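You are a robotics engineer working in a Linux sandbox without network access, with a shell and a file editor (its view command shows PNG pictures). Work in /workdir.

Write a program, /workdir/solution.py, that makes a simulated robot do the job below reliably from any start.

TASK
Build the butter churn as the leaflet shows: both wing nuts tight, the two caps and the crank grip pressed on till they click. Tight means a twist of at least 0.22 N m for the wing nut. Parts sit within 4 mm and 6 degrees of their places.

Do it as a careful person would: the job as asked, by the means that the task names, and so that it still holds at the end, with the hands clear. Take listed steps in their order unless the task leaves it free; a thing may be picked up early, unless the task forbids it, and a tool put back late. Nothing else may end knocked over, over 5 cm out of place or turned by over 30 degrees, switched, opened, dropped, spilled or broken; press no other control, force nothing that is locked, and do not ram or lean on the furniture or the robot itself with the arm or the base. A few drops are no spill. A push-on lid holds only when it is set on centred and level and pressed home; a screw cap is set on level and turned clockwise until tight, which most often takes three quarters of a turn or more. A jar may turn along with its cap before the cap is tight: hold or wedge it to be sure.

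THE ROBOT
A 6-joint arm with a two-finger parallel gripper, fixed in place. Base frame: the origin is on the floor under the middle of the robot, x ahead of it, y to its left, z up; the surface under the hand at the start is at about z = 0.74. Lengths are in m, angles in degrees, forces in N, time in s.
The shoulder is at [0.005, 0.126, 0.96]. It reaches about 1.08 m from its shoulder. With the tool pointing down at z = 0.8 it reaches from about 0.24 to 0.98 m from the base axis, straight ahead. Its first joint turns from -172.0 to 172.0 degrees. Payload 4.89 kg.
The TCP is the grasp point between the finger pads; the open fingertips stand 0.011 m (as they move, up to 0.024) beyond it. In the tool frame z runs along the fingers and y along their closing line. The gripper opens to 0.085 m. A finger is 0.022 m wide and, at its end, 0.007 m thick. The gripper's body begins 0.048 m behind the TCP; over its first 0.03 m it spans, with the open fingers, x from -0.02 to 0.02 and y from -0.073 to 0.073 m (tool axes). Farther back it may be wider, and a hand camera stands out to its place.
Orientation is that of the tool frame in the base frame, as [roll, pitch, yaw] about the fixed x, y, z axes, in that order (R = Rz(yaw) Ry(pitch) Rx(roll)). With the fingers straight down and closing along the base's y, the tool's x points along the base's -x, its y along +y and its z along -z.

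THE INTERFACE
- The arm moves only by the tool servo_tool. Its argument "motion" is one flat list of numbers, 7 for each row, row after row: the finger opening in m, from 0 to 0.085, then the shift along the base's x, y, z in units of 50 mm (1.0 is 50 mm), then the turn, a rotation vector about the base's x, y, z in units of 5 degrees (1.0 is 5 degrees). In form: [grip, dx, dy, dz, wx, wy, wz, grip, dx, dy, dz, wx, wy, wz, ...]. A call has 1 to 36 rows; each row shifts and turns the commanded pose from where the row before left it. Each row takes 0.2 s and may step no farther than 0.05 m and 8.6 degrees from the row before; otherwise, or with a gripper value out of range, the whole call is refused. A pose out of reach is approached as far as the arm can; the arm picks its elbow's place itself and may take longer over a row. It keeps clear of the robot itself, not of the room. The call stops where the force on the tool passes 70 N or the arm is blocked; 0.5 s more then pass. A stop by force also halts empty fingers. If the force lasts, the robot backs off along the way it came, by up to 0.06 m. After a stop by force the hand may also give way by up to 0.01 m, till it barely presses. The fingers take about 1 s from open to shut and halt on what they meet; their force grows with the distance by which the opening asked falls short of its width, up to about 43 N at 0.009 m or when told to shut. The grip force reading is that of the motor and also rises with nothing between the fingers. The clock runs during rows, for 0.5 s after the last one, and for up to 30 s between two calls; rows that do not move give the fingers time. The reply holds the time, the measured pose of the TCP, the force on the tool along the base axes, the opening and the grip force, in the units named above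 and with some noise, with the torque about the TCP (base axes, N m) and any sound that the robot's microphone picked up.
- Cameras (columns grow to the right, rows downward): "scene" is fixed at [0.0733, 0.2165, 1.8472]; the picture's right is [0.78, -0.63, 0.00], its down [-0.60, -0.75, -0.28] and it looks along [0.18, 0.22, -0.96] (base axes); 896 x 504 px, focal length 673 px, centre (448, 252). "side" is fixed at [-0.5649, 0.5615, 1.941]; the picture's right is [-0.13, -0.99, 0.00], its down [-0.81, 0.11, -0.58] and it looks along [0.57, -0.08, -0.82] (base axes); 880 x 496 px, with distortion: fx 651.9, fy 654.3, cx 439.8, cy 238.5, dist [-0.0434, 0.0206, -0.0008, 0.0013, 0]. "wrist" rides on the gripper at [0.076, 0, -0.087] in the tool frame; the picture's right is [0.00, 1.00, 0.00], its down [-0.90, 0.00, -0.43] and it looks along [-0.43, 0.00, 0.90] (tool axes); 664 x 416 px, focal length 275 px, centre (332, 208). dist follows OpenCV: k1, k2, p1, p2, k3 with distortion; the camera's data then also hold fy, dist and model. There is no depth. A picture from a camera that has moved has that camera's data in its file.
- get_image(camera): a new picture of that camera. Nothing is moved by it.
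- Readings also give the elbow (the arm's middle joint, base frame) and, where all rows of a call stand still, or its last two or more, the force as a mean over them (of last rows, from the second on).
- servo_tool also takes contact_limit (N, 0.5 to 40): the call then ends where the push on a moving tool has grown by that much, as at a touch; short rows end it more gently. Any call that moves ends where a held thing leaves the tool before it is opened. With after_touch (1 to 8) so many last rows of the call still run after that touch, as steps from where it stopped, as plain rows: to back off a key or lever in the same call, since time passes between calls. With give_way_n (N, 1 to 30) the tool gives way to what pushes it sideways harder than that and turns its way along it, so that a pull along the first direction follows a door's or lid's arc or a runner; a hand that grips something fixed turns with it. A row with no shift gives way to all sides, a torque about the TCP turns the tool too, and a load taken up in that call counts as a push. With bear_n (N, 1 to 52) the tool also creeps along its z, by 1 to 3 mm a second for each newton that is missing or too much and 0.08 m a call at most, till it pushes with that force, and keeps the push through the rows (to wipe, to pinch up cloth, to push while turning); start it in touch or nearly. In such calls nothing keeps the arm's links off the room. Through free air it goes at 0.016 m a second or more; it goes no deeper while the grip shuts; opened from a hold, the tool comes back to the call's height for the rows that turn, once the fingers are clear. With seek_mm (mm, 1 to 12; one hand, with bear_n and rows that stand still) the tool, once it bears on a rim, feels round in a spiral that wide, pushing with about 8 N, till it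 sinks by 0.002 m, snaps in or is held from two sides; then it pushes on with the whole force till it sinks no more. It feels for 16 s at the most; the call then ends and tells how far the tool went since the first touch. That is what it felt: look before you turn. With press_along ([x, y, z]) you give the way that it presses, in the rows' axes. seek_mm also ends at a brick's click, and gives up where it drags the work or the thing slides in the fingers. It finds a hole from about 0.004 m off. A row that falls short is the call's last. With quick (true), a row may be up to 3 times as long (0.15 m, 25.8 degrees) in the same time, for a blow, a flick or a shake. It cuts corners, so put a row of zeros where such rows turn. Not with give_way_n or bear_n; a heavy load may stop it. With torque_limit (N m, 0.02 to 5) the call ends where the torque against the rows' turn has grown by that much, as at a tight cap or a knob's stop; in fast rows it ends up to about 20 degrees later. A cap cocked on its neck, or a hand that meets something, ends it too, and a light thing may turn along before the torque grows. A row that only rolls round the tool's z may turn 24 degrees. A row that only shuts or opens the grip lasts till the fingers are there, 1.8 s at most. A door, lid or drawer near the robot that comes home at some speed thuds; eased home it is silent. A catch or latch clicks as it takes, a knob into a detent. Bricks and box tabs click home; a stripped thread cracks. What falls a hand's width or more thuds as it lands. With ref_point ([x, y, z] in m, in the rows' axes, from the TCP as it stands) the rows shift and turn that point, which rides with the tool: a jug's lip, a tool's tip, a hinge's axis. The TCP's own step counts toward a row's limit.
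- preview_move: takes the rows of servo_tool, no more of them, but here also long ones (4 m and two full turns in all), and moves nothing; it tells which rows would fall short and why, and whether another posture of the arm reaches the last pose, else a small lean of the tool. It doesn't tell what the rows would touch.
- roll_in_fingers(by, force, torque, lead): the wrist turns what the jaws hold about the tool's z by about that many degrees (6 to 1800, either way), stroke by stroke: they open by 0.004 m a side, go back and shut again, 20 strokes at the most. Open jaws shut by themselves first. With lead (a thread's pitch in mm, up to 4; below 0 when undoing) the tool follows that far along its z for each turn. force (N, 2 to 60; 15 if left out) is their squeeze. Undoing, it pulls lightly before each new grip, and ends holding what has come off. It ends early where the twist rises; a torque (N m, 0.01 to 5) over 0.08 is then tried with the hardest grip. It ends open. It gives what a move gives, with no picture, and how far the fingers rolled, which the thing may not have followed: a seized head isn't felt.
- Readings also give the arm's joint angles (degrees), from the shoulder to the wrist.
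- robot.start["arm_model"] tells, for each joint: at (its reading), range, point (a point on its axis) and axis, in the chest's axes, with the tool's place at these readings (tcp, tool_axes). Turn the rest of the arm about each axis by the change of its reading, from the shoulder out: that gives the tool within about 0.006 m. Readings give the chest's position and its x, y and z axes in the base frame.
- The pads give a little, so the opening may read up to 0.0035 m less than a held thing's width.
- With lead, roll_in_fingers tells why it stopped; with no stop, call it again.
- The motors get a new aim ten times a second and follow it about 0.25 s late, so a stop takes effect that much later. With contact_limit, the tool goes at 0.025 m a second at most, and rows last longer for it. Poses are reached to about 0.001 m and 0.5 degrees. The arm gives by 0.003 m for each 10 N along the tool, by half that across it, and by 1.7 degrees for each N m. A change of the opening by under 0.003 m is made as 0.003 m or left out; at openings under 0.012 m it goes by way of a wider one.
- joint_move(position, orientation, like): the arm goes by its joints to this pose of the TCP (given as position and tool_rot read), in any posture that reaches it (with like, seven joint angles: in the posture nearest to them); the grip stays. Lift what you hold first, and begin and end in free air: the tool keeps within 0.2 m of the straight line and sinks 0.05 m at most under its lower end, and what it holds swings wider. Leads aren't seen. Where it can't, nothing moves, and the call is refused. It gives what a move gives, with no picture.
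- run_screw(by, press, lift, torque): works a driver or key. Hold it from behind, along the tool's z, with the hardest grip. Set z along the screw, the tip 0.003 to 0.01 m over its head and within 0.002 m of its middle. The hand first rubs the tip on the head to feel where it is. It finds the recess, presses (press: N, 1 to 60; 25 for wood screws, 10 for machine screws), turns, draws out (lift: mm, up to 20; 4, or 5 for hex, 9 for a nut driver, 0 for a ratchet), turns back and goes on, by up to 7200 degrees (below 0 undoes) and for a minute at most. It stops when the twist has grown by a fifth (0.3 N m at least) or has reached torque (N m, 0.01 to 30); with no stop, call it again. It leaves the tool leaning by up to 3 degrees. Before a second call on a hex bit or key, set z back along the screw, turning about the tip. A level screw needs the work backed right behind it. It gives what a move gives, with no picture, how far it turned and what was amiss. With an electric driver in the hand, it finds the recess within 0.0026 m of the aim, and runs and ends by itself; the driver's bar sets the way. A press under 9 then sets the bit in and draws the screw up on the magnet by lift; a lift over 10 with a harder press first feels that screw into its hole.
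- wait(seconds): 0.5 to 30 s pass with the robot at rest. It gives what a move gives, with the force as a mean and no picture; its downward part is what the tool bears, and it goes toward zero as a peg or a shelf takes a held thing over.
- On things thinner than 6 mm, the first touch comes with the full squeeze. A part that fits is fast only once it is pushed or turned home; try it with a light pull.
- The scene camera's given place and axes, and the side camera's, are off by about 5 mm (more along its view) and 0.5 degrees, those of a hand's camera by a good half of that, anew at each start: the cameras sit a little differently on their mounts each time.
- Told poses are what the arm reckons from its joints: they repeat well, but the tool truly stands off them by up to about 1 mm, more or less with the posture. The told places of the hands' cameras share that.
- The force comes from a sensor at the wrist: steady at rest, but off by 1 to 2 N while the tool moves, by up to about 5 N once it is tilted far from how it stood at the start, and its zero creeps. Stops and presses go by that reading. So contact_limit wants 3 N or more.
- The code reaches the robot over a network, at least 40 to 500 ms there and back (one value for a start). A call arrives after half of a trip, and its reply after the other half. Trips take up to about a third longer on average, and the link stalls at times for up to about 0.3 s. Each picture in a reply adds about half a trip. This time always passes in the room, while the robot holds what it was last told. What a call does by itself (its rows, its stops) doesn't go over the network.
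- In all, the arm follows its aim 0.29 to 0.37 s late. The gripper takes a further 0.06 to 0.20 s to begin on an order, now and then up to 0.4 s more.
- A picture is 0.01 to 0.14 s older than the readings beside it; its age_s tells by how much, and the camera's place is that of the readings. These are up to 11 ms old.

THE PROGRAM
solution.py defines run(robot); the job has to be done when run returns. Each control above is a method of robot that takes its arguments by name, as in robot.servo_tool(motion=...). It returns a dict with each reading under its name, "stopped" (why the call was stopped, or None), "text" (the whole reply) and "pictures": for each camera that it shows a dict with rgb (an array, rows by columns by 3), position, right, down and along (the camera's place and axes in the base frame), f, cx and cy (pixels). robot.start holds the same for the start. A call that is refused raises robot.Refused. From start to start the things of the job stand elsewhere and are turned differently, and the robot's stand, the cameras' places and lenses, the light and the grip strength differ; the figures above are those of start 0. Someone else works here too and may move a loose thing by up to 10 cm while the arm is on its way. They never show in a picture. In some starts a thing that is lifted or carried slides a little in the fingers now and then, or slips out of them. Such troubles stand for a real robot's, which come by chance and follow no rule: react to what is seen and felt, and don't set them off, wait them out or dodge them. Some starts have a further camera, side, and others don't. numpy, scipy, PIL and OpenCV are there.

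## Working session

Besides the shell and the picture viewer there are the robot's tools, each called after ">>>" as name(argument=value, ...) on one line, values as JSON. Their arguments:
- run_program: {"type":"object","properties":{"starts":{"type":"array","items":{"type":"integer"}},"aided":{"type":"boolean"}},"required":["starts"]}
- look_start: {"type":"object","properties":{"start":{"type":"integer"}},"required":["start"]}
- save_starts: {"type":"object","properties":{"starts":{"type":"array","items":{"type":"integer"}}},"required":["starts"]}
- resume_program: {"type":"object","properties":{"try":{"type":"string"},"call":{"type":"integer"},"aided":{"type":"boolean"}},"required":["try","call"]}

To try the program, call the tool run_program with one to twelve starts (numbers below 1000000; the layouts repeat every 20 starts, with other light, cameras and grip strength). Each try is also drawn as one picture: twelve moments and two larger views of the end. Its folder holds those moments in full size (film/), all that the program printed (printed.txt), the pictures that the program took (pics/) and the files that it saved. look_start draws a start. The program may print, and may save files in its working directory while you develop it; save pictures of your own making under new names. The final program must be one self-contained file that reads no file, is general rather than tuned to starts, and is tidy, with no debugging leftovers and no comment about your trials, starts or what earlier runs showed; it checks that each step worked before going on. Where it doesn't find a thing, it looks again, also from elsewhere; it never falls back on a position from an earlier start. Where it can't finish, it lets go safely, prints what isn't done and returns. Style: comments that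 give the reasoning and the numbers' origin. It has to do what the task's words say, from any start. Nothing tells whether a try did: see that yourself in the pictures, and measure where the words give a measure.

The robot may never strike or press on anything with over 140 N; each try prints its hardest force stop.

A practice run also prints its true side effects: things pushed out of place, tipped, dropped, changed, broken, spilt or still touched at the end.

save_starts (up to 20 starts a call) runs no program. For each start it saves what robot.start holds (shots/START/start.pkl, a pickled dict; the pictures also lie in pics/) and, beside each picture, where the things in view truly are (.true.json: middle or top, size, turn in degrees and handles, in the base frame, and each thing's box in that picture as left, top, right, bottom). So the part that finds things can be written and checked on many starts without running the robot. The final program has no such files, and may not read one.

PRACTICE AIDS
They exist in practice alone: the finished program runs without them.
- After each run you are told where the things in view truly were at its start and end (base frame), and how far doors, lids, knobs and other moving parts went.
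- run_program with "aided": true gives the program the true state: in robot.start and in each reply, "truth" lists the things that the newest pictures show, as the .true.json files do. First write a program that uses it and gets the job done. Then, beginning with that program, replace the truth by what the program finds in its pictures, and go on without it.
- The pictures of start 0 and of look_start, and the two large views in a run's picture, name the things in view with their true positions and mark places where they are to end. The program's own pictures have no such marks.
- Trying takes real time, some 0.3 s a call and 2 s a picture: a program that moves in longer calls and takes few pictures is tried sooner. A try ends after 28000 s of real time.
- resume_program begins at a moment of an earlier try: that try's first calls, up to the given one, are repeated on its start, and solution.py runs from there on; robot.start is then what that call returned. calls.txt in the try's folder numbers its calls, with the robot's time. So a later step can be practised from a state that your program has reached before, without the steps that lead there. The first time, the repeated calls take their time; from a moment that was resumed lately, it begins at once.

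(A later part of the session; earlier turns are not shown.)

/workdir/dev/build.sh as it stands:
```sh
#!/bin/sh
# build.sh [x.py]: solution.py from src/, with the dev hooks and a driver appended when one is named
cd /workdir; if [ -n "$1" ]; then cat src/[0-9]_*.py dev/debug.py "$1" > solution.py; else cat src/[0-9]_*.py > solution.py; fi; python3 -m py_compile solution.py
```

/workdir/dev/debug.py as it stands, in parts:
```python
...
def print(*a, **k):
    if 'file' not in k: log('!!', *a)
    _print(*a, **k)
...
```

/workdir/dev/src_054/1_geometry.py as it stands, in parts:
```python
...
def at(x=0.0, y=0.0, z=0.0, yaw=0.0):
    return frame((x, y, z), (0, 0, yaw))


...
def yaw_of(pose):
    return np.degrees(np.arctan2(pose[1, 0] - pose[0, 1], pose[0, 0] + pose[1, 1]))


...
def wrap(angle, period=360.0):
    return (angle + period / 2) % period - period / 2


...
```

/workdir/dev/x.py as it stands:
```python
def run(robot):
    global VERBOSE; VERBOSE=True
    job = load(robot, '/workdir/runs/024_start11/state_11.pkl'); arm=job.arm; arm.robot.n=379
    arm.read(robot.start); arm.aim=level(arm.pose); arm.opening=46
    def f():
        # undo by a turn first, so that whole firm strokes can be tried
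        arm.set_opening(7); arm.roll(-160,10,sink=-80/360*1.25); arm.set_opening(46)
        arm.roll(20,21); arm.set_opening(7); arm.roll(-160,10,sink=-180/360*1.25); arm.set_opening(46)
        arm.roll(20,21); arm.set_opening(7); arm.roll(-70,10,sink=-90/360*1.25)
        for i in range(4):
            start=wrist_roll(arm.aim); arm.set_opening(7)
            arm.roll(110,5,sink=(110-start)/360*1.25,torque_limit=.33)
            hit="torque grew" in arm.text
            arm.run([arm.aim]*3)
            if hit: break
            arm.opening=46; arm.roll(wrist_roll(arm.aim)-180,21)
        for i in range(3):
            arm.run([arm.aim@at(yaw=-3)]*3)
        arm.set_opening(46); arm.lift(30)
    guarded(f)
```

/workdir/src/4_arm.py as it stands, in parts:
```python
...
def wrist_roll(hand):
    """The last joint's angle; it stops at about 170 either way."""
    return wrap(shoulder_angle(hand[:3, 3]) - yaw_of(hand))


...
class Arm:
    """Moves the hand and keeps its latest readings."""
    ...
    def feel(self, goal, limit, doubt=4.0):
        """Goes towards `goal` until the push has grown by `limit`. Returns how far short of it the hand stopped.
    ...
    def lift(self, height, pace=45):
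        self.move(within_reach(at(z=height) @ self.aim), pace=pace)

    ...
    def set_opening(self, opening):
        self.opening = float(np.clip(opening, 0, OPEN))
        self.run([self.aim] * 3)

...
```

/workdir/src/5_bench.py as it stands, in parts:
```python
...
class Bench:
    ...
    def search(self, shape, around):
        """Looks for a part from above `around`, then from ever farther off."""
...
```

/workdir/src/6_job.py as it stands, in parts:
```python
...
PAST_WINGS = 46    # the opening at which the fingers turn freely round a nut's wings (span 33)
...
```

>>> run_program(starts=[730,722,712,713,714,715,716,717,718,719,724,728])

```text
start 730: the program ran to its end; ended at 1303 s after 537 calls; force stops 0; side effects: none; picture: runs/054_start730/film.png
truly, at the start (base frame, m): churn stand middle [0.407, 0.358, 0.83], turned -35.0 degrees; rubber seat middle [0.32, 0.582, 0.754], turned -45.0 degrees; churn pot middle [0.209, 0.686, 0.796], turned -45.0 degrees; square shaft middle [0.2, 0.412, 0.83], turned -45.0 degrees; wooden dasher middle [0.151, 0.476, 0.754], turned -45.0 degrees; wooden dasher middle [0.24, 0.509, 0.754], turned -45.0 degrees; wooden spacer middle [0.489, 0.112, 0.754], turned -40.0 degrees; splash lid middle [0.094, 0.575, 0.754], turned -45.0 degrees; churn bridge middle [0.781, 0.21, 0.777], turned 142.0 degrees; flanged bush middle [0.531, 0.161, 0.75], turned -40.0 degrees; small gear middle [0.543, 0.066, 0.756], turned -40.0 degrees; thrust washer middle [0.585, 0.116, 0.754], turned -40.0 degrees; crank wheel middle [0.655, -0.01, 0.761], turned -40.0 degrees; wing nut middle [0.584, 0.215, 0.753], turned 30.0 degrees; wing nut middle [0.637, 0.183, 0.753], turned 30.0 degrees; shaft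 cap middle [0.638, 0.09, 0.751], turned -40.0 degrees
truly, at the end (base frame, m): churn stand middle [0.407, 0.358, 0.83], turned -35.0 degrees; rubber seat middle [0.406, 0.358, 0.766], turned -165.0 degrees; churn pot middle [0.407, 0.358, 0.821], turned -105.0 degrees; square shaft middle [0.407, 0.358, 0.859], turned -124.0 degrees; wooden dasher middle [0.407, 0.358, 0.805], turned -35.0 degrees; wooden dasher middle [0.407, 0.358, 0.845], turned -34.0 degrees; wooden spacer middle [0.407, 0.358, 0.825], turned -23.0 degrees; splash lid middle [0.407, 0.358, 0.878], turned -64.0 degrees; churn bridge middle [0.393, 0.338, 0.921], turned -35.0 degrees; flanged bush middle [0.407, 0.358, 0.906], turned 33.0 degrees; small gear middle [0.407, 0.359, 0.924], turned -35.0 degrees; thrust washer middle [0.377, 0.316, 0.91], turned -28.0 degrees; crank wheel middle [0.377, 0.316, 0.929], turned -34.0 degrees; wing nut middle [0.337, 0.407, 0.917], turned 124.0 degrees; wing nut middle [0.476, 0.31, 0.917], turned 129.0 degrees; shaft cap middle [0.407, 0.358, 0.944], turned 15.0 degrees
The churn is built.

start 722: the program ran to its end; ended at 1200 s after 548 calls; force stops 0; side effects: none; picture: runs/054_start722/film.png
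truly, at the start (base frame, m): churn stand middle [0.55, 0.506, 0.83], turned -48.0 degrees; rubber seat middle [0.426, 0.688, 0.754], turned -45.0 degrees; churn pot middle [0.315, 0.792, 0.796], turned -45.0 degrees; square shaft middle [0.306, 0.518, 0.83], turned -45.0 degrees; wooden dasher middle [0.257, 0.582, 0.754], turned -45.0 degrees; wooden dasher middle [0.346, 0.615, 0.754], turned -45.0 degrees; wooden spacer middle [0.607, 0.254, 0.754], turned -51.0 degrees; splash lid middle [0.2, 0.681, 0.754], turned -45.0 degrees; churn bridge middle [0.849, 0.371, 0.777], turned 152.0 degrees; flanged bush middle [0.657, 0.295, 0.75], turned -51.0 degrees; small gear middle [0.652, 0.2, 0.756], turned -51.0 degrees; thrust washer middle [0.702, 0.241, 0.754], turned -51.0 degrees; crank wheel middle [0.749, 0.105, 0.761], turned -51.0 degrees; wing nut middle [0.719, 0.339, 0.753], turned 19.0 degrees; wing nut middle [0.766, 0.297, 0.753], turned 19.0 degrees; shaft cap middle [0.75, 0.206, 0.751], turned -51.0 degrees
truly, at the end (base frame, m): churn stand middle [0.55, 0.506, 0.83], turned -48.0 degrees; rubber seat middle [0.549, 0.506, 0.766], turned 165.0 degrees; churn pot middle [0.549, 0.506, 0.821], turned -118.0 degrees; square shaft middle [0.549, 0.506, 0.859], turned -139.0 degrees; wooden dasher middle [0.549, 0.506, 0.805], turned -49.0 degrees; wooden dasher middle [0.549, 0.506, 0.845], turned -51.0 degrees; wooden spacer middle [0.549, 0.506, 0.825], turned 2.0 degrees; splash lid middle [0.55, 0.506, 0.878], turned -78.0 degrees; churn bridge middle [0.531, 0.49, 0.921], turned -49.0 degrees; flanged bush middle [0.55, 0.506, 0.906], turned 3.0 degrees; small gear middle [0.55, 0.506, 0.924], turned -49.0 degrees; thrust washer middle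 [0.51, 0.472, 0.91], turned -27.0 degrees; crank wheel middle [0.511, 0.472, 0.929], turned -48.0 degrees; wing nut middle [0.606, 0.443, 0.917], turned 109.0 degrees; wing nut middle [0.493, 0.57, 0.917], turned 115.0 degrees; shaft cap middle [0.549, 0.506, 0.944], turned -24.0 degrees
The churn is built.

start 712: the program ran to its end; ended at 1420 s after 543 calls; force stops 0; side effects: none; picture: runs/054_start712/film.png
truly, at the start (base frame, m): churn stand middle [0.35, 0.504, 0.83], turned -60.0 degrees; rubber seat middle [0.241, 0.71, 0.754], turned -45.0 degrees; churn pot middle [0.13, 0.814, 0.796], turned -45.0 degrees; square shaft middle [0.121, 0.541, 0.83], turned -45.0 degrees; wooden dasher middle [0.071, 0.604, 0.754], turned -45.0 degrees; wooden dasher middle [0.161, 0.638, 0.754], turned -45.0 degrees; wooden spacer middle [0.423, 0.236, 0.754], turned -38.0 degrees; splash lid middle [0.015, 0.703, 0.754], turned -45.0 degrees; churn bridge middle [0.752, 0.334, 0.777], turned 36.0 degrees; flanged bush middle [0.463, 0.287, 0.75], turned -38.0 degrees; small gear middle [0.478, 0.193, 0.756], turned -38.0 degrees; thrust washer middle [0.518, 0.244, 0.754], turned -38.0 degrees; crank wheel middle [0.593, 0.121, 0.761], turned -38.0 degrees; wing nut middle [0.514, 0.343, 0.753], turned 32.0 degrees; wing nut middle [0.569, 0.312, 0.753], turned 32.0 degrees; shaft cap middle [0.572, 0.22, 0.751], turned -38.0 degrees
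truly, at the end (base frame, m): churn stand middle [0.35, 0.504, 0.83], turned -61.0 degrees; rubber seat middle [0.35, 0.504, 0.766], turned 170.0 degrees; churn pot middle [0.351, 0.504, 0.821], turned -147.0 degrees; square shaft middle [0.35, 0.505, 0.859], turned -60.0 degrees; wooden dasher middle [0.351, 0.504, 0.845], turned -60.0 degrees; wooden dasher middle [0.35, 0.504, 0.805], turned -59.0 degrees; wooden spacer middle [0.351, 0.504, 0.825], turned -42.0 degrees; splash lid middle [0.351, 0.503, 0.878], turned -112.0 degrees; churn bridge middle [0.329, 0.492, 0.921], turned -61.0 degrees; flanged bush middle [0.351, 0.505, 0.906], turned 9.0 degrees; small gear middle [0.351, 0.505, 0.924], turned -60.0 degrees; thrust washer middle [0.305, 0.479, 0.91], turned -37.0 degrees; crank wheel middle [0.305, 0.479, 0.929], turned -61.0 degrees; wing nut middle [0.392, 0.43, 0.917], turned 104.0 degrees; wing nut middle [0.308, 0.578, 0.917], turned 104.0 degrees; shaft cap middle [0.35, 0.505, 0.944], turned -24.0 degrees
The churn is built.

start 713: the program ran to its end; ended at 1346 s after 543 calls; force stops 0; side effects: none; picture: runs/054_start713/film.png
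truly, at the start (base frame, m): churn stand middle [0.414, 0.512, 0.83], turned -45.0 degrees; rubber seat middle [0.285, 0.688, 0.754], turned -45.0 degrees; churn pot middle [0.158, 0.79, 0.796], turned 47.0 degrees; square shaft middle [0.165, 0.518, 0.83], turned -45.0 degrees; wooden dasher middle [0.115, 0.582, 0.754], turned -45.0 degrees; wooden dasher middle [0.205, 0.615, 0.754], turned -45.0 degrees; wooden spacer middle [0.455, 0.224, 0.754], turned -40.0 degrees; splash lid middle [0.059, 0.681, 0.754], turned -45.0 degrees; churn bridge middle [0.769, 0.277, 0.777], turned -24.0 degrees; flanged bush middle [0.497, 0.274, 0.75], turned -40.0 degrees; small gear middle [0.509, 0.179, 0.756], turned -40.0 degrees; thrust washer middle [0.551, 0.228, 0.754], turned -40.0 degrees; crank wheel middle [0.621, 0.103, 0.761], turned -40.0 degrees; wing nut middle [0.549, 0.328, 0.753], turned 30.0 degrees; wing nut middle [0.603, 0.295, 0.753], turned 30.0 degrees; shaft cap middle [0.604, 0.203, 0.751], turned -40.0 degrees
truly, at the end (base frame, m): churn stand middle [0.414, 0.512, 0.83], turned -46.0 degrees; rubber seat middle [0.414, 0.512, 0.766], turned 169.0 degrees; churn pot middle [0.414, 0.512, 0.821], turned -39.0 degrees; square shaft middle [0.414, 0.512, 0.86], turned -134.0 degrees; wooden dasher middle [0.414, 0.511, 0.845], turned -45.0 degrees; wooden dasher middle [0.414, 0.512, 0.805], turned -45.0 degrees; wooden spacer middle [0.414, 0.511, 0.825], turned -19.0 degrees; splash lid middle [0.414, 0.511, 0.878], turned -90.0 degrees; churn bridge middle [0.397, 0.494, 0.921], turned -46.0 degrees; flanged bush middle [0.415, 0.512, 0.907], turned 26.0 degrees; small gear middle [0.414, 0.512, 0.924], turned -44.0 degrees; thrust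 washer middle [0.378, 0.475, 0.91], turned 1.0 degrees; crank wheel middle [0.377, 0.475, 0.929], turned -46.0 degrees; wing nut middle [0.473, 0.451, 0.917], turned 117.0 degrees; wing nut middle [0.354, 0.573, 0.917], turned 120.0 degrees; shaft cap middle [0.414, 0.512, 0.944], turned -11.0 degrees
The churn is built.

start 714: the program ran to its end; ended at 1340 s after 572 calls; force stops 0; side effects: none; picture: runs/054_start714/film.png
truly, at the start (base frame, m): churn stand middle [0.374, 0.592, 0.83], turned -49.0 degrees; rubber seat middle [0.244, 0.806, 0.754], turned -40.0 degrees; churn pot middle [0.125, 0.901, 0.796], turned -40.0 degrees; square shaft middle [0.139, 0.627, 0.83], turned -40.0 degrees; wooden dasher middle [0.084, 0.686, 0.754], turned -40.0 degrees; wooden dasher middle [0.171, 0.727, 0.754], turned -40.0 degrees; wooden spacer middle [0.404, 0.357, 0.754], turned -44.0 degrees; splash lid middle [0.019, 0.78, 0.754], turned -40.0 degrees; churn bridge middle [0.635, 0.428, 0.777], turned -44.0 degrees; flanged bush middle [0.45, 0.404, 0.75], turned -44.0 degrees; small gear middle [0.454, 0.308, 0.756], turned -44.0 degrees; thrust washer middle [0.5, 0.355, 0.754], turned -44.0 degrees; crank wheel middle [0.561, 0.225, 0.761], turned -44.0 degrees; wing nut middle [0.506, 0.454, 0.753], turned 26.0 degrees; wing nut middle [0.557, 0.418, 0.753], turned 26.0 degrees; shaft cap middle [0.551, 0.326, 0.751], turned -44.0 degrees
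truly, at the end (base frame, m): churn stand middle [0.374, 0.592, 0.83], turned -49.0 degrees; rubber seat middle [0.373, 0.592, 0.766], turned 170.0 degrees; churn pot middle [0.373, 0.591, 0.821], turned -133.0 degrees; square shaft middle [0.373, 0.592, 0.859], turned -139.0 degrees; wooden dasher middle [0.373, 0.592, 0.845], turned -49.0 degrees; wooden dasher middle [0.373, 0.592, 0.805], turned -49.0 degrees; wooden spacer middle [0.373, 0.592, 0.825], turned -60.0 degrees; splash lid middle [0.374, 0.591, 0.878], turned -71.0 degrees; churn bridge middle [0.354, 0.575, 0.921], turned -49.0 degrees; flanged bush middle [0.374, 0.593, 0.906], turned 26.0 degrees; small gear middle [0.374, 0.592, 0.924], turned -49.0 degrees; thrust washer middle [0.334, 0.558, 0.91], turned -20.0 degrees; crank wheel middle [0.334, 0.558, 0.929], turned -49.0 degrees; wing nut middle [0.318, 0.656, 0.917], turned 117.0 degrees; wing nut middle [0.429, 0.528, 0.917], turned 118.0 degrees; shaft cap middle [0.374, 0.592, 0.944], turned -33.0 degrees
The bridge: a move was cut short (stopped in row 7: the held thing left the tool; the commanded pose is now the measured one).
The churn is built.

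start 715: the program ran to its end; ended at 1378 s after 588 calls; force stops 0; side effects: none; picture: runs/054_start715/film.png
truly, at the start (base frame, m): churn stand middle [0.356, 0.588, 0.83], turned -35.0 degrees; rubber seat middle [0.285, 0.833, 0.754], turned -43.0 degrees; churn pot middle [0.183, 0.947, 0.796], turned 85.0 degrees; square shaft middle [0.17, 0.66, 0.83], turned -43.0 degrees; wooden dasher middle [0.119, 0.722, 0.754], turned -43.0 degrees; wooden dasher middle [0.207, 0.758, 0.754], turned -43.0 degrees; wooden spacer middle [0.431, 0.389, 0.754], turned -45.0 degrees; splash lid middle [0.059, 0.82, 0.754], turned -43.0 degrees; churn bridge middle [0.76, 0.454, 0.777], turned -141.0 degrees; flanged bush middle [0.477, 0.434, 0.75], turned -45.0 degrees; small gear middle [0.48, 0.339, 0.756], turned -45.0 degrees; thrust washer middle [0.526, 0.385, 0.754], turned -45.0 degrees; crank wheel middle [0.585, 0.253, 0.761], turned -45.0 degrees; wing nut middle [0.534, 0.483, 0.753], turned 25.0 degrees; wing nut middle [0.584, 0.446, 0.753], turned 25.0 degrees; shaft cap middle [0.577, 0.354, 0.751], turned -45.0 degrees
truly, at the end (base frame, m): churn stand middle [0.356, 0.587, 0.83], turned -35.0 degrees; rubber seat middle [0.355, 0.587, 0.766], turned 158.0 degrees; churn pot middle [0.356, 0.587, 0.821], turned 70.0 degrees; square shaft middle [0.356, 0.587, 0.859], turned -124.0 degrees; wooden dasher middle [0.356, 0.588, 0.845], turned -33.0 degrees; wooden dasher middle [0.356, 0.587, 0.805], turned -34.0 degrees; wooden spacer middle [0.356, 0.587, 0.825], turned -29.0 degrees; splash lid middle [0.356, 0.586, 0.878], turned -78.0 degrees; churn bridge middle [0.341, 0.566, 0.921], turned -35.0 degrees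; flanged bush middle [0.356, 0.588, 0.906], turned 40.0 degrees; small gear middle [0.357, 0.588, 0.924], turned -35.0 degrees; thrust washer middle [0.325, 0.545, 0.91], turned -15.0 degrees; crank wheel middle [0.326, 0.544, 0.929], turned -33.0 degrees; wing nut middle [0.425, 0.539, 0.917], turned 125.0 degrees; wing nut middle [0.286, 0.636, 0.917], turned 130.0 degrees; shaft cap middle [0.357, 0.588, 0.944], turned -20.0 degrees
The rubber seat: a move was cut short (stopped in row 6: the held thing left the tool; the commanded pose is now the measured one).
The splash lid: a move was cut short (stopped in row 7: the held thing left the tool; the commanded pose is now the measured one).
The churn is built.

start 716: the program ran to its end; ended at 1261 s after 546 calls; force stops 0; side effects: none; picture: runs/054_start716/film.png
truly, at the start (base frame, m): churn stand middle [0.363, 0.368, 0.83], turned -57.0 degrees; rubber seat middle [0.245, 0.58, 0.754], turned -42.0 degrees; churn pot middle [0.147, 0.692, 0.796], turned -15.0 degrees; square shaft middle [0.133, 0.406, 0.83], turned -42.0 degrees; wooden dasher middle [0.08, 0.467, 0.754], turned -42.0 degrees; wooden dasher middle [0.169, 0.504, 0.754], turned -42.0 degrees; wooden spacer middle [0.426, 0.143, 0.754], turned -47.0 degrees; splash lid middle [0.019, 0.563, 0.754], turned -42.0 degrees; churn bridge middle [0.66, 0.202, 0.777], turned -47.0 degrees; flanged bush middle [0.474, 0.187, 0.75], turned -47.0 degrees; small gear middle [0.473, 0.092, 0.756], turned -47.0 degrees; thrust washer middle [0.521, 0.136, 0.754], turned -47.0 degrees; crank wheel middle [0.576, 0.002, 0.761], turned -47.0 degrees; wing nut middle [0.532, 0.234, 0.753], turned 23.0 degrees; wing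 nut middle [0.582, 0.195, 0.753], turned 23.0 degrees; shaft cap middle [0.571, 0.104, 0.751], turned -47.0 degrees
truly, at the end (base frame, m): churn stand middle [0.363, 0.368, 0.83], turned -57.0 degrees; rubber seat middle [0.363, 0.368, 0.766], turned 159.0 degrees; churn pot middle [0.363, 0.369, 0.821], turned -113.0 degrees; square shaft middle [0.363, 0.369, 0.859], turned -148.0 degrees; wooden dasher middle [0.363, 0.369, 0.845], turned -55.0 degrees; wooden dasher middle [0.363, 0.369, 0.805], turned -54.0 degrees; wooden spacer middle [0.364, 0.369, 0.825], turned -15.0 degrees; splash lid middle [0.364, 0.368, 0.878], turned -99.0 degrees; churn bridge middle [0.342, 0.355, 0.921], turned -57.0 degrees; flanged bush middle [0.363, 0.368, 0.906], turned -1.0 degrees; small gear middle [0.363, 0.368, 0.924], turned -58.0 degrees; thrust washer middle [0.319, 0.34, 0.91], turned -80.0 degrees; crank wheel middle [0.319, 0.34, 0.929], turned -57.0 degrees; wing nut middle [0.409, 0.296, 0.917], turned 105.0 degrees; wing nut middle [0.317, 0.439, 0.917], turned 105.0 degrees; shaft cap middle [0.363, 0.369, 0.944], turned -30.0 degrees
The churn is built.

start 717: the program ran to its end; ended at 1305 s after 550 calls; force stops 0; side effects: none; picture: runs/054_start717/film.png
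truly, at the start (base frame, m): churn stand middle [0.425, 0.49, 0.83], turned -44.0 degrees; rubber seat middle [0.309, 0.735, 0.754], turned -36.0 degrees; churn pot middle [0.183, 0.821, 0.796], turned -36.0 degrees; square shaft middle [0.216, 0.549, 0.83], turned -36.0 degrees; wooden dasher middle [0.157, 0.605, 0.754], turned -36.0 degrees; wooden dasher middle [0.241, 0.651, 0.754], turned -36.0 degrees; wooden spacer middle [0.457, 0.199, 0.754], turned -38.0 degrees; splash lid middle [0.086, 0.694, 0.754], turned -36.0 degrees; churn bridge middle [0.762, 0.222, 0.777], turned -35.0 degrees; flanged bush middle [0.497, 0.25, 0.75], turned -38.0 degrees; small gear middle [0.511, 0.155, 0.756], turned -38.0 degrees; thrust washer middle [0.552, 0.206, 0.754], turned -38.0 degrees; crank wheel middle [0.626, 0.083, 0.761], turned -38.0 degrees; wing nut middle [0.548, 0.305, 0.753], turned 32.0 degrees; wing nut middle [0.602, 0.274, 0.753], turned 32.0 degrees; shaft cap middle [0.606, 0.182, 0.751], turned -38.0 degrees
truly, at the end (base frame, m): churn stand middle [0.425, 0.49, 0.83], turned -45.0 degrees; rubber seat middle [0.425, 0.49, 0.766], turned 180.0 degrees; churn pot middle [0.425, 0.489, 0.821], turned -121.0 degrees; square shaft middle [0.425, 0.49, 0.859], turned -135.0 degrees; wooden dasher middle [0.425, 0.49, 0.845], turned -46.0 degrees; wooden dasher middle [0.424, 0.489, 0.805], turned -45.0 degrees; wooden spacer middle [0.425, 0.489, 0.825], turned -28.0 degrees; splash lid middle [0.425, 0.489, 0.878], turned -80.0 degrees; churn bridge middle [0.407, 0.472, 0.921], turned -45.0 degrees; flanged bush middle [0.425, 0.49, 0.906], turned 25.0 degrees; small gear middle [0.425, 0.49, 0.924], turned -45.0 degrees; thrust washer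 middle [0.388, 0.453, 0.91], turned -30.0 degrees; crank wheel middle [0.388, 0.453, 0.929], turned -45.0 degrees; wing nut middle [0.365, 0.55, 0.917], turned 125.0 degrees; wing nut middle [0.485, 0.429, 0.917], turned 115.0 degrees; shaft cap middle [0.425, 0.49, 0.944], turned -8.0 degrees
The churn is built.

start 718: the program ran to its end; ended at 1268 s after 575 calls; force stops 0; side effects: none; picture: runs/054_start718/film.png
truly, at the start (base frame, m): churn stand middle [0.338, 0.557, 0.83], turned -56.0 degrees; rubber seat middle [0.218, 0.779, 0.754], turned -40.0 degrees; churn pot middle [0.099, 0.873, 0.796], turned -40.0 degrees; square shaft middle [0.114, 0.6, 0.83], turned -40.0 degrees; wooden dasher middle [0.059, 0.659, 0.754], turned -40.0 degrees; wooden dasher middle [0.145, 0.7, 0.754], turned -40.0 degrees; wooden spacer middle [0.383, 0.337, 0.754], turned -53.0 degrees; splash lid middle [-0.006, 0.752, 0.754], turned -40.0 degrees; churn bridge middle [0.741, 0.337, 0.776], turned 39.0 degrees; flanged bush middle [0.435, 0.376, 0.75], turned -53.0 degrees; small gear middle [0.426, 0.281, 0.756], turned -53.0 degrees; thrust washer middle [0.477, 0.321, 0.754], turned -53.0 degrees; crank wheel middle [0.519, 0.183, 0.761], turned -53.0 degrees; wing nut middle [0.498, 0.418, 0.753], turned 17.0 degrees; wing nut middle [0.543, 0.375, 0.753], turned 17.0 degrees; shaft cap middle [0.524, 0.284, 0.751], turned -53.0 degrees
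truly, at the end (base frame, m): churn stand middle [0.337, 0.557, 0.83], turned -56.0 degrees; rubber seat middle [0.336, 0.557, 0.766], turned 164.0 degrees; churn pot middle [0.336, 0.556, 0.821], turned -137.0 degrees; square shaft middle [0.336, 0.557, 0.859], turned -148.0 degrees; wooden dasher middle [0.336, 0.556, 0.845], turned -56.0 degrees; wooden dasher middle [0.336, 0.556, 0.805], turned -59.0 degrees; wooden spacer middle [0.335, 0.556, 0.825], turned -73.0 degrees; splash lid middle [0.336, 0.556, 0.878], turned -96.0 degrees; churn bridge middle [0.314, 0.543, 0.921], turned -56.0 degrees; flanged bush middle [0.335, 0.557, 0.906], turned -126.0 degrees; small gear middle [0.335, 0.557, 0.924], turned -57.0 degrees; thrust washer middle [0.292, 0.528, 0.91], turned -48.0 degrees; crank wheel middle [0.292, 0.528, 0.929], turned -57.0 degrees; wing nut middle [0.289, 0.627, 0.917], turned -51.0 degrees; wing nut middle [0.384, 0.486, 0.917], turned 106.0 degrees; shaft cap middle [0.336, 0.557, 0.944], turned -49.0 degrees
The churn is built.

start 719: the program ran to its end; ended at 1312 s after 539 calls; force stops 0; side effects: none; picture: runs/054_start719/film.png
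truly, at the start (base frame, m): churn stand middle [0.259, 0.468, 0.83], turned -53.0 degrees; rubber seat middle [0.179, 0.723, 0.754], turned -45.0 degrees; churn pot middle [0.083, 0.837, 0.796], turned 82.0 degrees; square shaft middle [0.059, 0.554, 0.83], turned -45.0 degrees; wooden dasher middle [0.009, 0.617, 0.754], turned -45.0 degrees; wooden dasher middle [0.099, 0.651, 0.754], turned -45.0 degrees; wooden spacer middle [0.357, 0.242, 0.754], turned -40.0 degrees; splash lid middle [-0.047, 0.716, 0.754], turned -45.0 degrees; churn bridge middle [0.667, 0.284, 0.777], turned 151.0 degrees; flanged bush middle [0.399, 0.292, 0.75], turned -40.0 degrees; small gear middle [0.411, 0.197, 0.756], turned -40.0 degrees; thrust washer middle [0.453, 0.246, 0.754], turned -40.0 degrees; crank wheel middle [0.523, 0.121, 0.761], turned -40.0 degrees; wing nut middle [0.452, 0.345, 0.753], turned 30.0 degrees; wing nut middle [0.506, 0.313, 0.753], turned 30.0 degrees; shaft cap middle [0.506, 0.221, 0.751], turned -40.0 degrees
truly, at the end (base frame, m): churn stand middle [0.259, 0.468, 0.83], turned -53.0 degrees; rubber seat middle [0.26, 0.468, 0.766], turned 177.0 degrees; churn pot middle [0.259, 0.468, 0.821], turned -10.0 degrees; square shaft middle [0.259, 0.468, 0.859], turned -144.0 degrees; wooden dasher middle [0.259, 0.468, 0.845], turned -55.0 degrees; wooden dasher middle [0.259, 0.468, 0.805], turned -55.0 degrees; wooden spacer middle [0.259, 0.468, 0.825], turned -55.0 degrees; splash lid middle [0.26, 0.468, 0.878], turned -98.0 degrees; churn bridge middle [0.24, 0.453, 0.921], turned -53.0 degrees; flanged bush middle [0.259, 0.468, 0.906], turned 16.0 degrees; small gear middle [0.259, 0.469, 0.924], turned -53.0 degrees; thrust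 washer middle [0.218, 0.437, 0.91], turned -29.0 degrees; crank wheel middle [0.218, 0.437, 0.929], turned -53.0 degrees; wing nut middle [0.208, 0.535, 0.917], turned 113.0 degrees; wing nut middle [0.311, 0.4, 0.917], turned 110.0 degrees; shaft cap middle [0.259, 0.468, 0.944], turned -32.0 degrees
The churn is built.

start 724: the program ran to its end; ended at 1210 s after 554 calls; force stops 0; side effects: none; picture: runs/054_start724/film.png
truly, at the start (base frame, m): churn stand middle [0.457, 0.466, 0.83], turned -49.0 degrees; rubber seat middle [0.373, 0.73, 0.754], turned -37.0 degrees; churn pot middle [0.249, 0.818, 0.796], turned -37.0 degrees; square shaft middle [0.277, 0.546, 0.83], turned -37.0 degrees; wooden dasher middle [0.219, 0.602, 0.754], turned -37.0 degrees; wooden dasher middle [0.304, 0.647, 0.754], turned -37.0 degrees; wooden spacer middle [0.548, 0.235, 0.754], turned -45.0 degrees; splash lid middle [0.15, 0.693, 0.754], turned -37.0 degrees; churn bridge middle [0.779, 0.303, 0.777], turned -45.0 degrees; flanged bush middle [0.594, 0.281, 0.75], turned -45.0 degrees; small gear middle [0.598, 0.186, 0.756], turned -45.0 degrees; thrust washer middle [0.644, 0.232, 0.754], turned -45.0 degrees; crank wheel middle [0.703, 0.101, 0.761], turned -45.0 degrees; wing nut middle [0.651, 0.331, 0.753], turned 25.0 degrees; wing nut middle [0.702, 0.294, 0.753], turned 25.0 degrees; shaft cap middle [0.695, 0.202, 0.751], turned -45.0 degrees
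truly, at the end (base frame, m): churn stand middle [0.457, 0.465, 0.83], turned -49.0 degrees; rubber seat middle [0.456, 0.465, 0.766], turned 174.0 degrees; churn pot middle [0.457, 0.465, 0.821], turned -112.0 degrees; square shaft middle [0.456, 0.465, 0.859], turned -139.0 degrees; wooden dasher middle [0.456, 0.465, 0.845], turned -48.0 degrees; wooden dasher middle [0.456, 0.465, 0.805], turned -49.0 degrees; wooden spacer middle [0.457, 0.466, 0.825], turned 4.0 degrees; splash lid middle [0.457, 0.465, 0.878], turned -71.0 degrees; churn bridge middle [0.438, 0.449, 0.921], turned -49.0 degrees; flanged bush middle [0.457, 0.466, 0.906], turned 10.0 degrees; small gear middle [0.456, 0.466, 0.924], turned -49.0 degrees; thrust washer middle [0.418, 0.431, 0.91], turned -30.0 degrees; crank wheel middle [0.418, 0.432, 0.929], turned -49.0 degrees; wing nut middle [0.513, 0.401, 0.917], turned 110.0 degrees; wing nut middle [0.401, 0.529, 0.917], turned 114.0 degrees; shaft cap middle [0.457, 0.465, 0.944], turned -20.0 degrees
The churn is built.

start 728: the program ran to its end; ended at 1271 s after 574 calls; force stops 0; side effects: none; picture: runs/054_start728/film.png
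truly, at the start (base frame, m): churn stand middle [0.278, 0.528, 0.83], turned -50.0 degrees; rubber seat middle [0.214, 0.759, 0.754], turned -45.0 degrees; churn pot middle [0.095, 0.878, 0.796], turned 180.0 degrees; square shaft middle [0.094, 0.589, 0.83], turned -45.0 degrees; wooden dasher middle [0.045, 0.653, 0.754], turned -45.0 degrees; wooden dasher middle [0.134, 0.686, 0.754], turned -45.0 degrees; wooden spacer middle [0.395, 0.275, 0.754], turned -38.0 degrees; splash lid middle [-0.012, 0.752, 0.754], turned -45.0 degrees; churn bridge middle [0.657, 0.428, 0.777], turned 122.0 degrees; flanged bush middle [0.434, 0.326, 0.75], turned -38.0 degrees; small gear middle [0.45, 0.232, 0.756], turned -38.0 degrees; thrust washer middle [0.49, 0.284, 0.754], turned -38.0 degrees; crank wheel middle [0.566, 0.161, 0.761], turned -38.0 degrees; wing nut middle [0.484, 0.383, 0.753], turned 32.0 degrees; wing nut middle [0.539, 0.353, 0.753], turned 32.0 degrees; shaft cap middle [0.544, 0.261, 0.751], turned -38.0 degrees
truly, at the end (base frame, m): churn stand middle [0.278, 0.528, 0.83], turned -50.0 degrees; rubber seat middle [0.277, 0.528, 0.766], turned -177.0 degrees; churn pot middle [0.278, 0.527, 0.821], turned 90.0 degrees; square shaft middle [0.278, 0.528, 0.859], turned -49.0 degrees; wooden dasher middle [0.277, 0.527, 0.845], turned -49.0 degrees; wooden dasher middle [0.278, 0.528, 0.805], turned -55.0 degrees; wooden spacer middle [0.278, 0.527, 0.825], turned -9.0 degrees; splash lid middle [0.277, 0.527, 0.878], turned -95.0 degrees; churn bridge middle [0.258, 0.512, 0.921], turned -50.0 degrees; flanged bush middle [0.278, 0.529, 0.906], turned 20.0 degrees; small gear middle [0.278, 0.528, 0.924], turned -49.0 degrees; thrust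 washer middle [0.237, 0.494, 0.91], turned -27.0 degrees; crank wheel middle [0.238, 0.494, 0.929], turned -50.0 degrees; wing nut middle [0.332, 0.463, 0.917], turned 114.0 degrees; wing nut middle [0.223, 0.593, 0.917], turned 114.0 degrees; shaft cap middle [0.278, 0.528, 0.944], turned -27.0 degrees
The splash lid: a move was cut short (stopped in row 6: the held thing left the tool; the commanded pose is now the measured one).
The wing nut: a move was cut short (stopped in row 7: the held thing left the tool; the commanded pose is now the measured one).
The churn is built.
```

View /workdir/runs/054_start718/film.png

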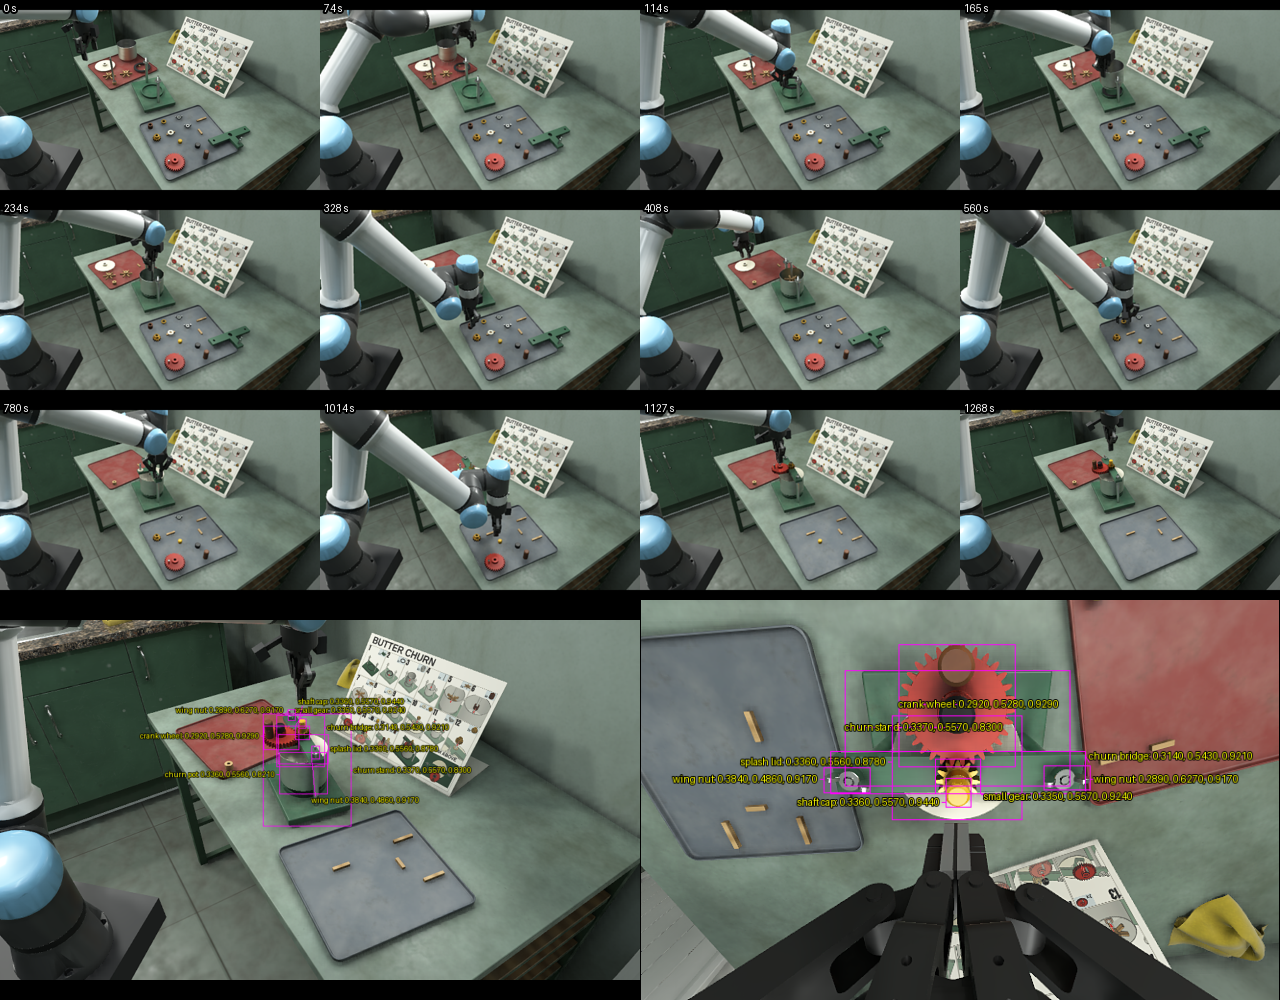

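View /workdir/runs/054_start728/film.png

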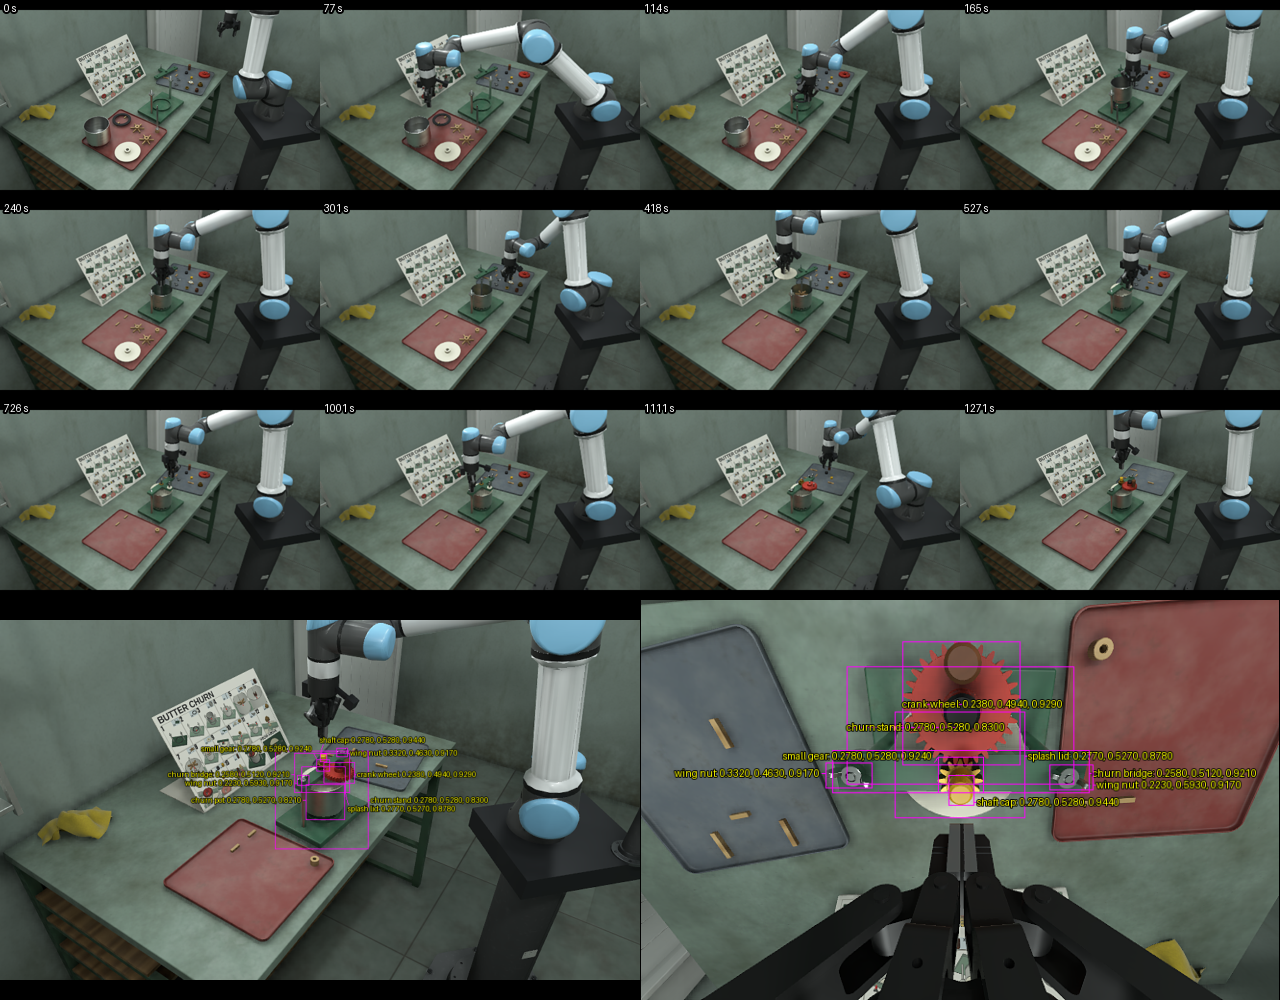

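```bash
cd /workdir; cmp solution.py runs/054_start730/solution.py && echo same; cp solution.py dev/final_054.py; grep -l "torque" dev/x*.py; tail -2 runs/054_start718/calls.txt
```

```text
same
dev/x.py
dev/x3.py
dev/x5.py
574 1265.9 s get_image
575 1267.7 s servo_tool
```

```bash
cd /workdir; cat dev/x5.py | cut -c1-200; echo ------; cat dev/x3.py | cut -c1-200 | head -30; python - <<'EOF'
L=[l.split() for l in open('/workdir/runs/054_start718/calls.txt') if l[0].isdigit()]
prev=0; out=[]
for l in L:
    t=float(l[1]); n=int(l[0])
    if 290<n<470: out.append(f"{n}:{'IMG' if l[3]=='get_image' else round(t-prev,1)}")
    prev=t
print(' '.join(out))
EOF
```

```text
def run(robot):
    arm = Arm(robot); arm.opening = 7
    def rd(tag):
        print(tag, round(yaw_of(arm.pose), 1), arm.text[:900].replace('\n', ' | '))
    arm.roll(STROKE_END, 10, torque_limit=TIGHT); rd('a')
------
def run(robot):
    here = 1000 * np.array(robot.start['position'])
    for folder in ('033_start208', '033_start210', '033_start223'):
        job = load(robot, f'/workdir/runs/{folder}/state_12.pkl')
        if norm(job.arm.pose[:3, 3] - here) < 3: break
    arm = job.arm
    for step in STEPS[10:12]:
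        seat = job.seat(step); nut = min((t for t in job.things if t.shape is NUT), key=lambda t: norm((t.pose - seat)[:3, 3]))
        hand = at(*seat[:2, 3], seat[2, 3] + step.tips + finger_length(step.width), yaw_of(nut.pose) - 22.5)
        hand = hand @ at(yaw=wrist_roll(hand) - (-70 + wrap(wrist_roll(hand) - 110, 180)))
        arm.opening = PAST_WINGS; job.travel(hand); arm.settle(hand, (0, 0, 0), 0.35); arm.set_opening(step.width - 10)
        out = [(0, arm.torque[2])]; y0 = yaw_of(arm.pose)
        for k in range(12):
            g = arm.aim @ at(yaw=-1.5); arm.run([g] * 4); out.append((wrap(y0 - yaw_of(arm.pose)), arm.torque[2]))
        print(folder, ' '.join(f'{a:.1f}:{t:.2f}' for a, t in out))
        arm.set_opening(PAST_WINGS); job.rise()
291:4.8 292:IMG 293:2.4 294:IMG 295:1.6 296:2.8 297:1.9 298:2.2 299:IMG 300:7.6 301:IMG 302:2.5 303:2.5 304:IMG 305:1.7 306:1.5 307:1.6 308:2.0 309:1.2 310:5.3 311:2.4 312:2.0 313:7.9 314:1.8 315:3.4 316:1.3 317:2.2 318:4.7 319:3.6 320:2.1 321:4.8 322:3.8 323:1.9 324:4.8 325:3.7 326:2.2 327:4.7 328:3.8 329:2.2 330:4.7 331:3.8 332:2.2 333:4.7 334:3.6 335:1.9 336:4.8 337:3.6 338:2.1 339:4.8 340:3.7 341:2.0 342:4.7 343:3.2 344:2.1 345:4.8 346:3.4 347:2.1 348:4.8 349:3.3 350:2.4 351:1.8 352:1.7 353:2.2 354:1.5 355:1.9 356:2.0 357:IMG 358:1.8 359:IMG 360:5.5 361:IMG 362:2.4 363:8.0 364:0.9 365:IMG 366:1.8 367:2.7 368:2.0 369:2.1 370:IMG 371:7.6 372:IMG 373:2.5 374:2.5 375:IMG 376:1.7 377:1.5 378:1.6 379:1.8 380:1.2 381:4.9 382:1.8 383:1.9 384:1.4 385:7.9 386:1.8 387:3.3 388:1.4 389:1.5 390:2.2 391:4.8 392:3.3 393:2.2 394:4.5 395:3.8 396:2.0 397:4.5 398:3.4 399:2.1 400:4.7 401:3.7 402:1.9 403:4.6 404:3.1 405:2.4 406:4.5 407:3.4 408:1.9 409:4.6 410:3.6 411:1.9 412:4.6 413:3.7 414:2.2 415:4.6 416:3.1 417:2.2 418:4.5 419:3.2 420:2.1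 421:4.6 422:3.3 423:2.0 424:4.7 425:3.4 426:2.0 427:1.5 428:1.8 429:1.9 430:2.2 431:1.9 432:2.0 433:IMG 434:1.8 435:IMG 436:6.3 437:IMG 438:2.3 439:IMG 440:1.6 441:2.6 442:1.9 443:2.2 444:IMG 445:5.1 446:IMG 447:2.4 448:IMG 449:1.6 450:1.5 451:1.6 452:1.6 453:3.1 454:2.4 455:6.5 456:1.6 457:1.7 458:IMG 459:1.8 460:IMG 461:5.7 462:IMG 463:2.3 464:IMG 465:1.7 466:3.2 467:1.9 468:2.2 469:IMG
```

```bash
cd /workdir; cat > dev/x11.py <<'EOF'
import re
def run(robot):
    arm = Arm(robot); arm.opening = PAST_WINGS
    tq = lambda: float(re.search(r'ft_torque: \[.*, (.*)\]', arm.text)[1])
    print('from', arm.pose[:3, 3], round(yaw_of(arm.pose), 1), round(wrist_roll(arm.pose)))
    arm.feel(at(z=935 - arm.aim[2, 3]) @ arm.aim, 6); arm.set_opening(7)
    out = [(0, tq())]; y0 = yaw_of(arm.pose); print('width', arm.width)
    for k in range(12):
        g = arm.aim @ at(yaw=-1.5); arm.run([g] * 4); out.append((wrap(y0 - yaw_of(arm.pose)), tq()))
    print(' '.join(f'{a:.1f}:{t:.2f}' for a, t in out))
    arm.set_opening(PAST_WINGS); arm.lift(60)
EOF
dev/build.sh dev/x11.py
```

```text
(no output)
```

>>> resume_program(try="054_start718", call=432, aided=true)

```text
start 718: the program ran to its end; ended at 1034 s after 16 calls; force stops 0; side effects: none; picture: runs/055_start718/film.png
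truly, at the start (base frame, m): churn stand middle [0.338, 0.557, 0.83], turned -56.0 degrees; rubber seat middle [0.218, 0.779, 0.754], turned -40.0 degrees; churn pot middle [0.099, 0.873, 0.796], turned -40.0 degrees; square shaft middle [0.114, 0.6, 0.83], turned -40.0 degrees; wooden dasher middle [0.059, 0.659, 0.754], turned -40.0 degrees; wooden dasher middle [0.145, 0.7, 0.754], turned -40.0 degrees; wooden spacer middle [0.383, 0.337, 0.754], turned -53.0 degrees; splash lid middle [-0.006, 0.752, 0.754], turned -40.0 degrees; churn bridge middle [0.741, 0.337, 0.776], turned 39.0 degrees; flanged bush middle [0.435, 0.376, 0.75], turned -53.0 degrees; small gear middle [0.426, 0.281, 0.756], turned -53.0 degrees; thrust washer middle [0.477, 0.321, 0.754], turned -53.0 degrees; crank wheel middle [0.519, 0.183, 0.761], turned -53.0 degrees; wing nut middle [0.498, 0.418, 0.753], turned 17.0 degrees; wing nut middle [0.543, 0.375, 0.753], turned 17.0 degrees; shaft cap middle [0.524, 0.284, 0.751], turned -53.0 degrees
truly, at the end (base frame, m): churn stand middle [0.337, 0.557, 0.83], turned -56.0 degrees; rubber seat middle [0.336, 0.557, 0.766], turned 164.0 degrees; churn pot middle [0.336, 0.556, 0.821], turned -137.0 degrees; square shaft middle [0.336, 0.557, 0.859], turned -147.0 degrees; wooden dasher middle [0.336, 0.556, 0.845], turned -55.0 degrees; wooden dasher middle [0.336, 0.556, 0.805], turned -57.0 degrees; wooden spacer middle [0.335, 0.556, 0.825], turned -71.0 degrees; splash lid middle [0.336, 0.556, 0.878], turned -96.0 degrees; churn bridge middle [0.314, 0.543, 0.921], turned -56.0 degrees; flanged bush middle [0.336, 0.557, 0.906], turned -126.0 degrees; small gear middle [0.426, 0.281, 0.756], turned -53.0 degrees; thrust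 washer middle [0.291, 0.528, 0.91], turned -48.0 degrees; crank wheel middle [0.519, 0.183, 0.761], turned -53.0 degrees; wing nut middle [0.289, 0.627, 0.917], turned -65.0 degrees; wing nut middle [0.384, 0.486, 0.917], turned 106.0 degrees; shaft cap middle [0.524, 0.284, 0.751], turned -53.0 degrees
from [289.1 627.7 982.7] 100.5 -42
width 16.8
0.0:0.13 1.0:0.27 2.4:0.36 3.7:0.37 5.4:0.58 6.6:0.43 8.3:0.62 9.5:0.65 11.1:0.69 12.6:0.65 14.1:0.57 15.6:0.60 17.0:0.73
```

```bash
cd /workdir; dev/build.sh; cmp solution.py runs/054_start730/solution.py && cmp solution.py dev/final_054.py && echo identical; grep -nE "open\(|pickle|truth|/workdir|debug|trial" solution.py; grep -n "^import\|^from\|^def run" solution.py; awk 'length>120' solution.py | wc -l
```

```text
identical
12:from copy import copy
14:import cv2
15:import numpy as np
16:from numpy.linalg import inv, norm
17:from scipy.spatial.transform import Rotation
1462:def run(robot):
0
```

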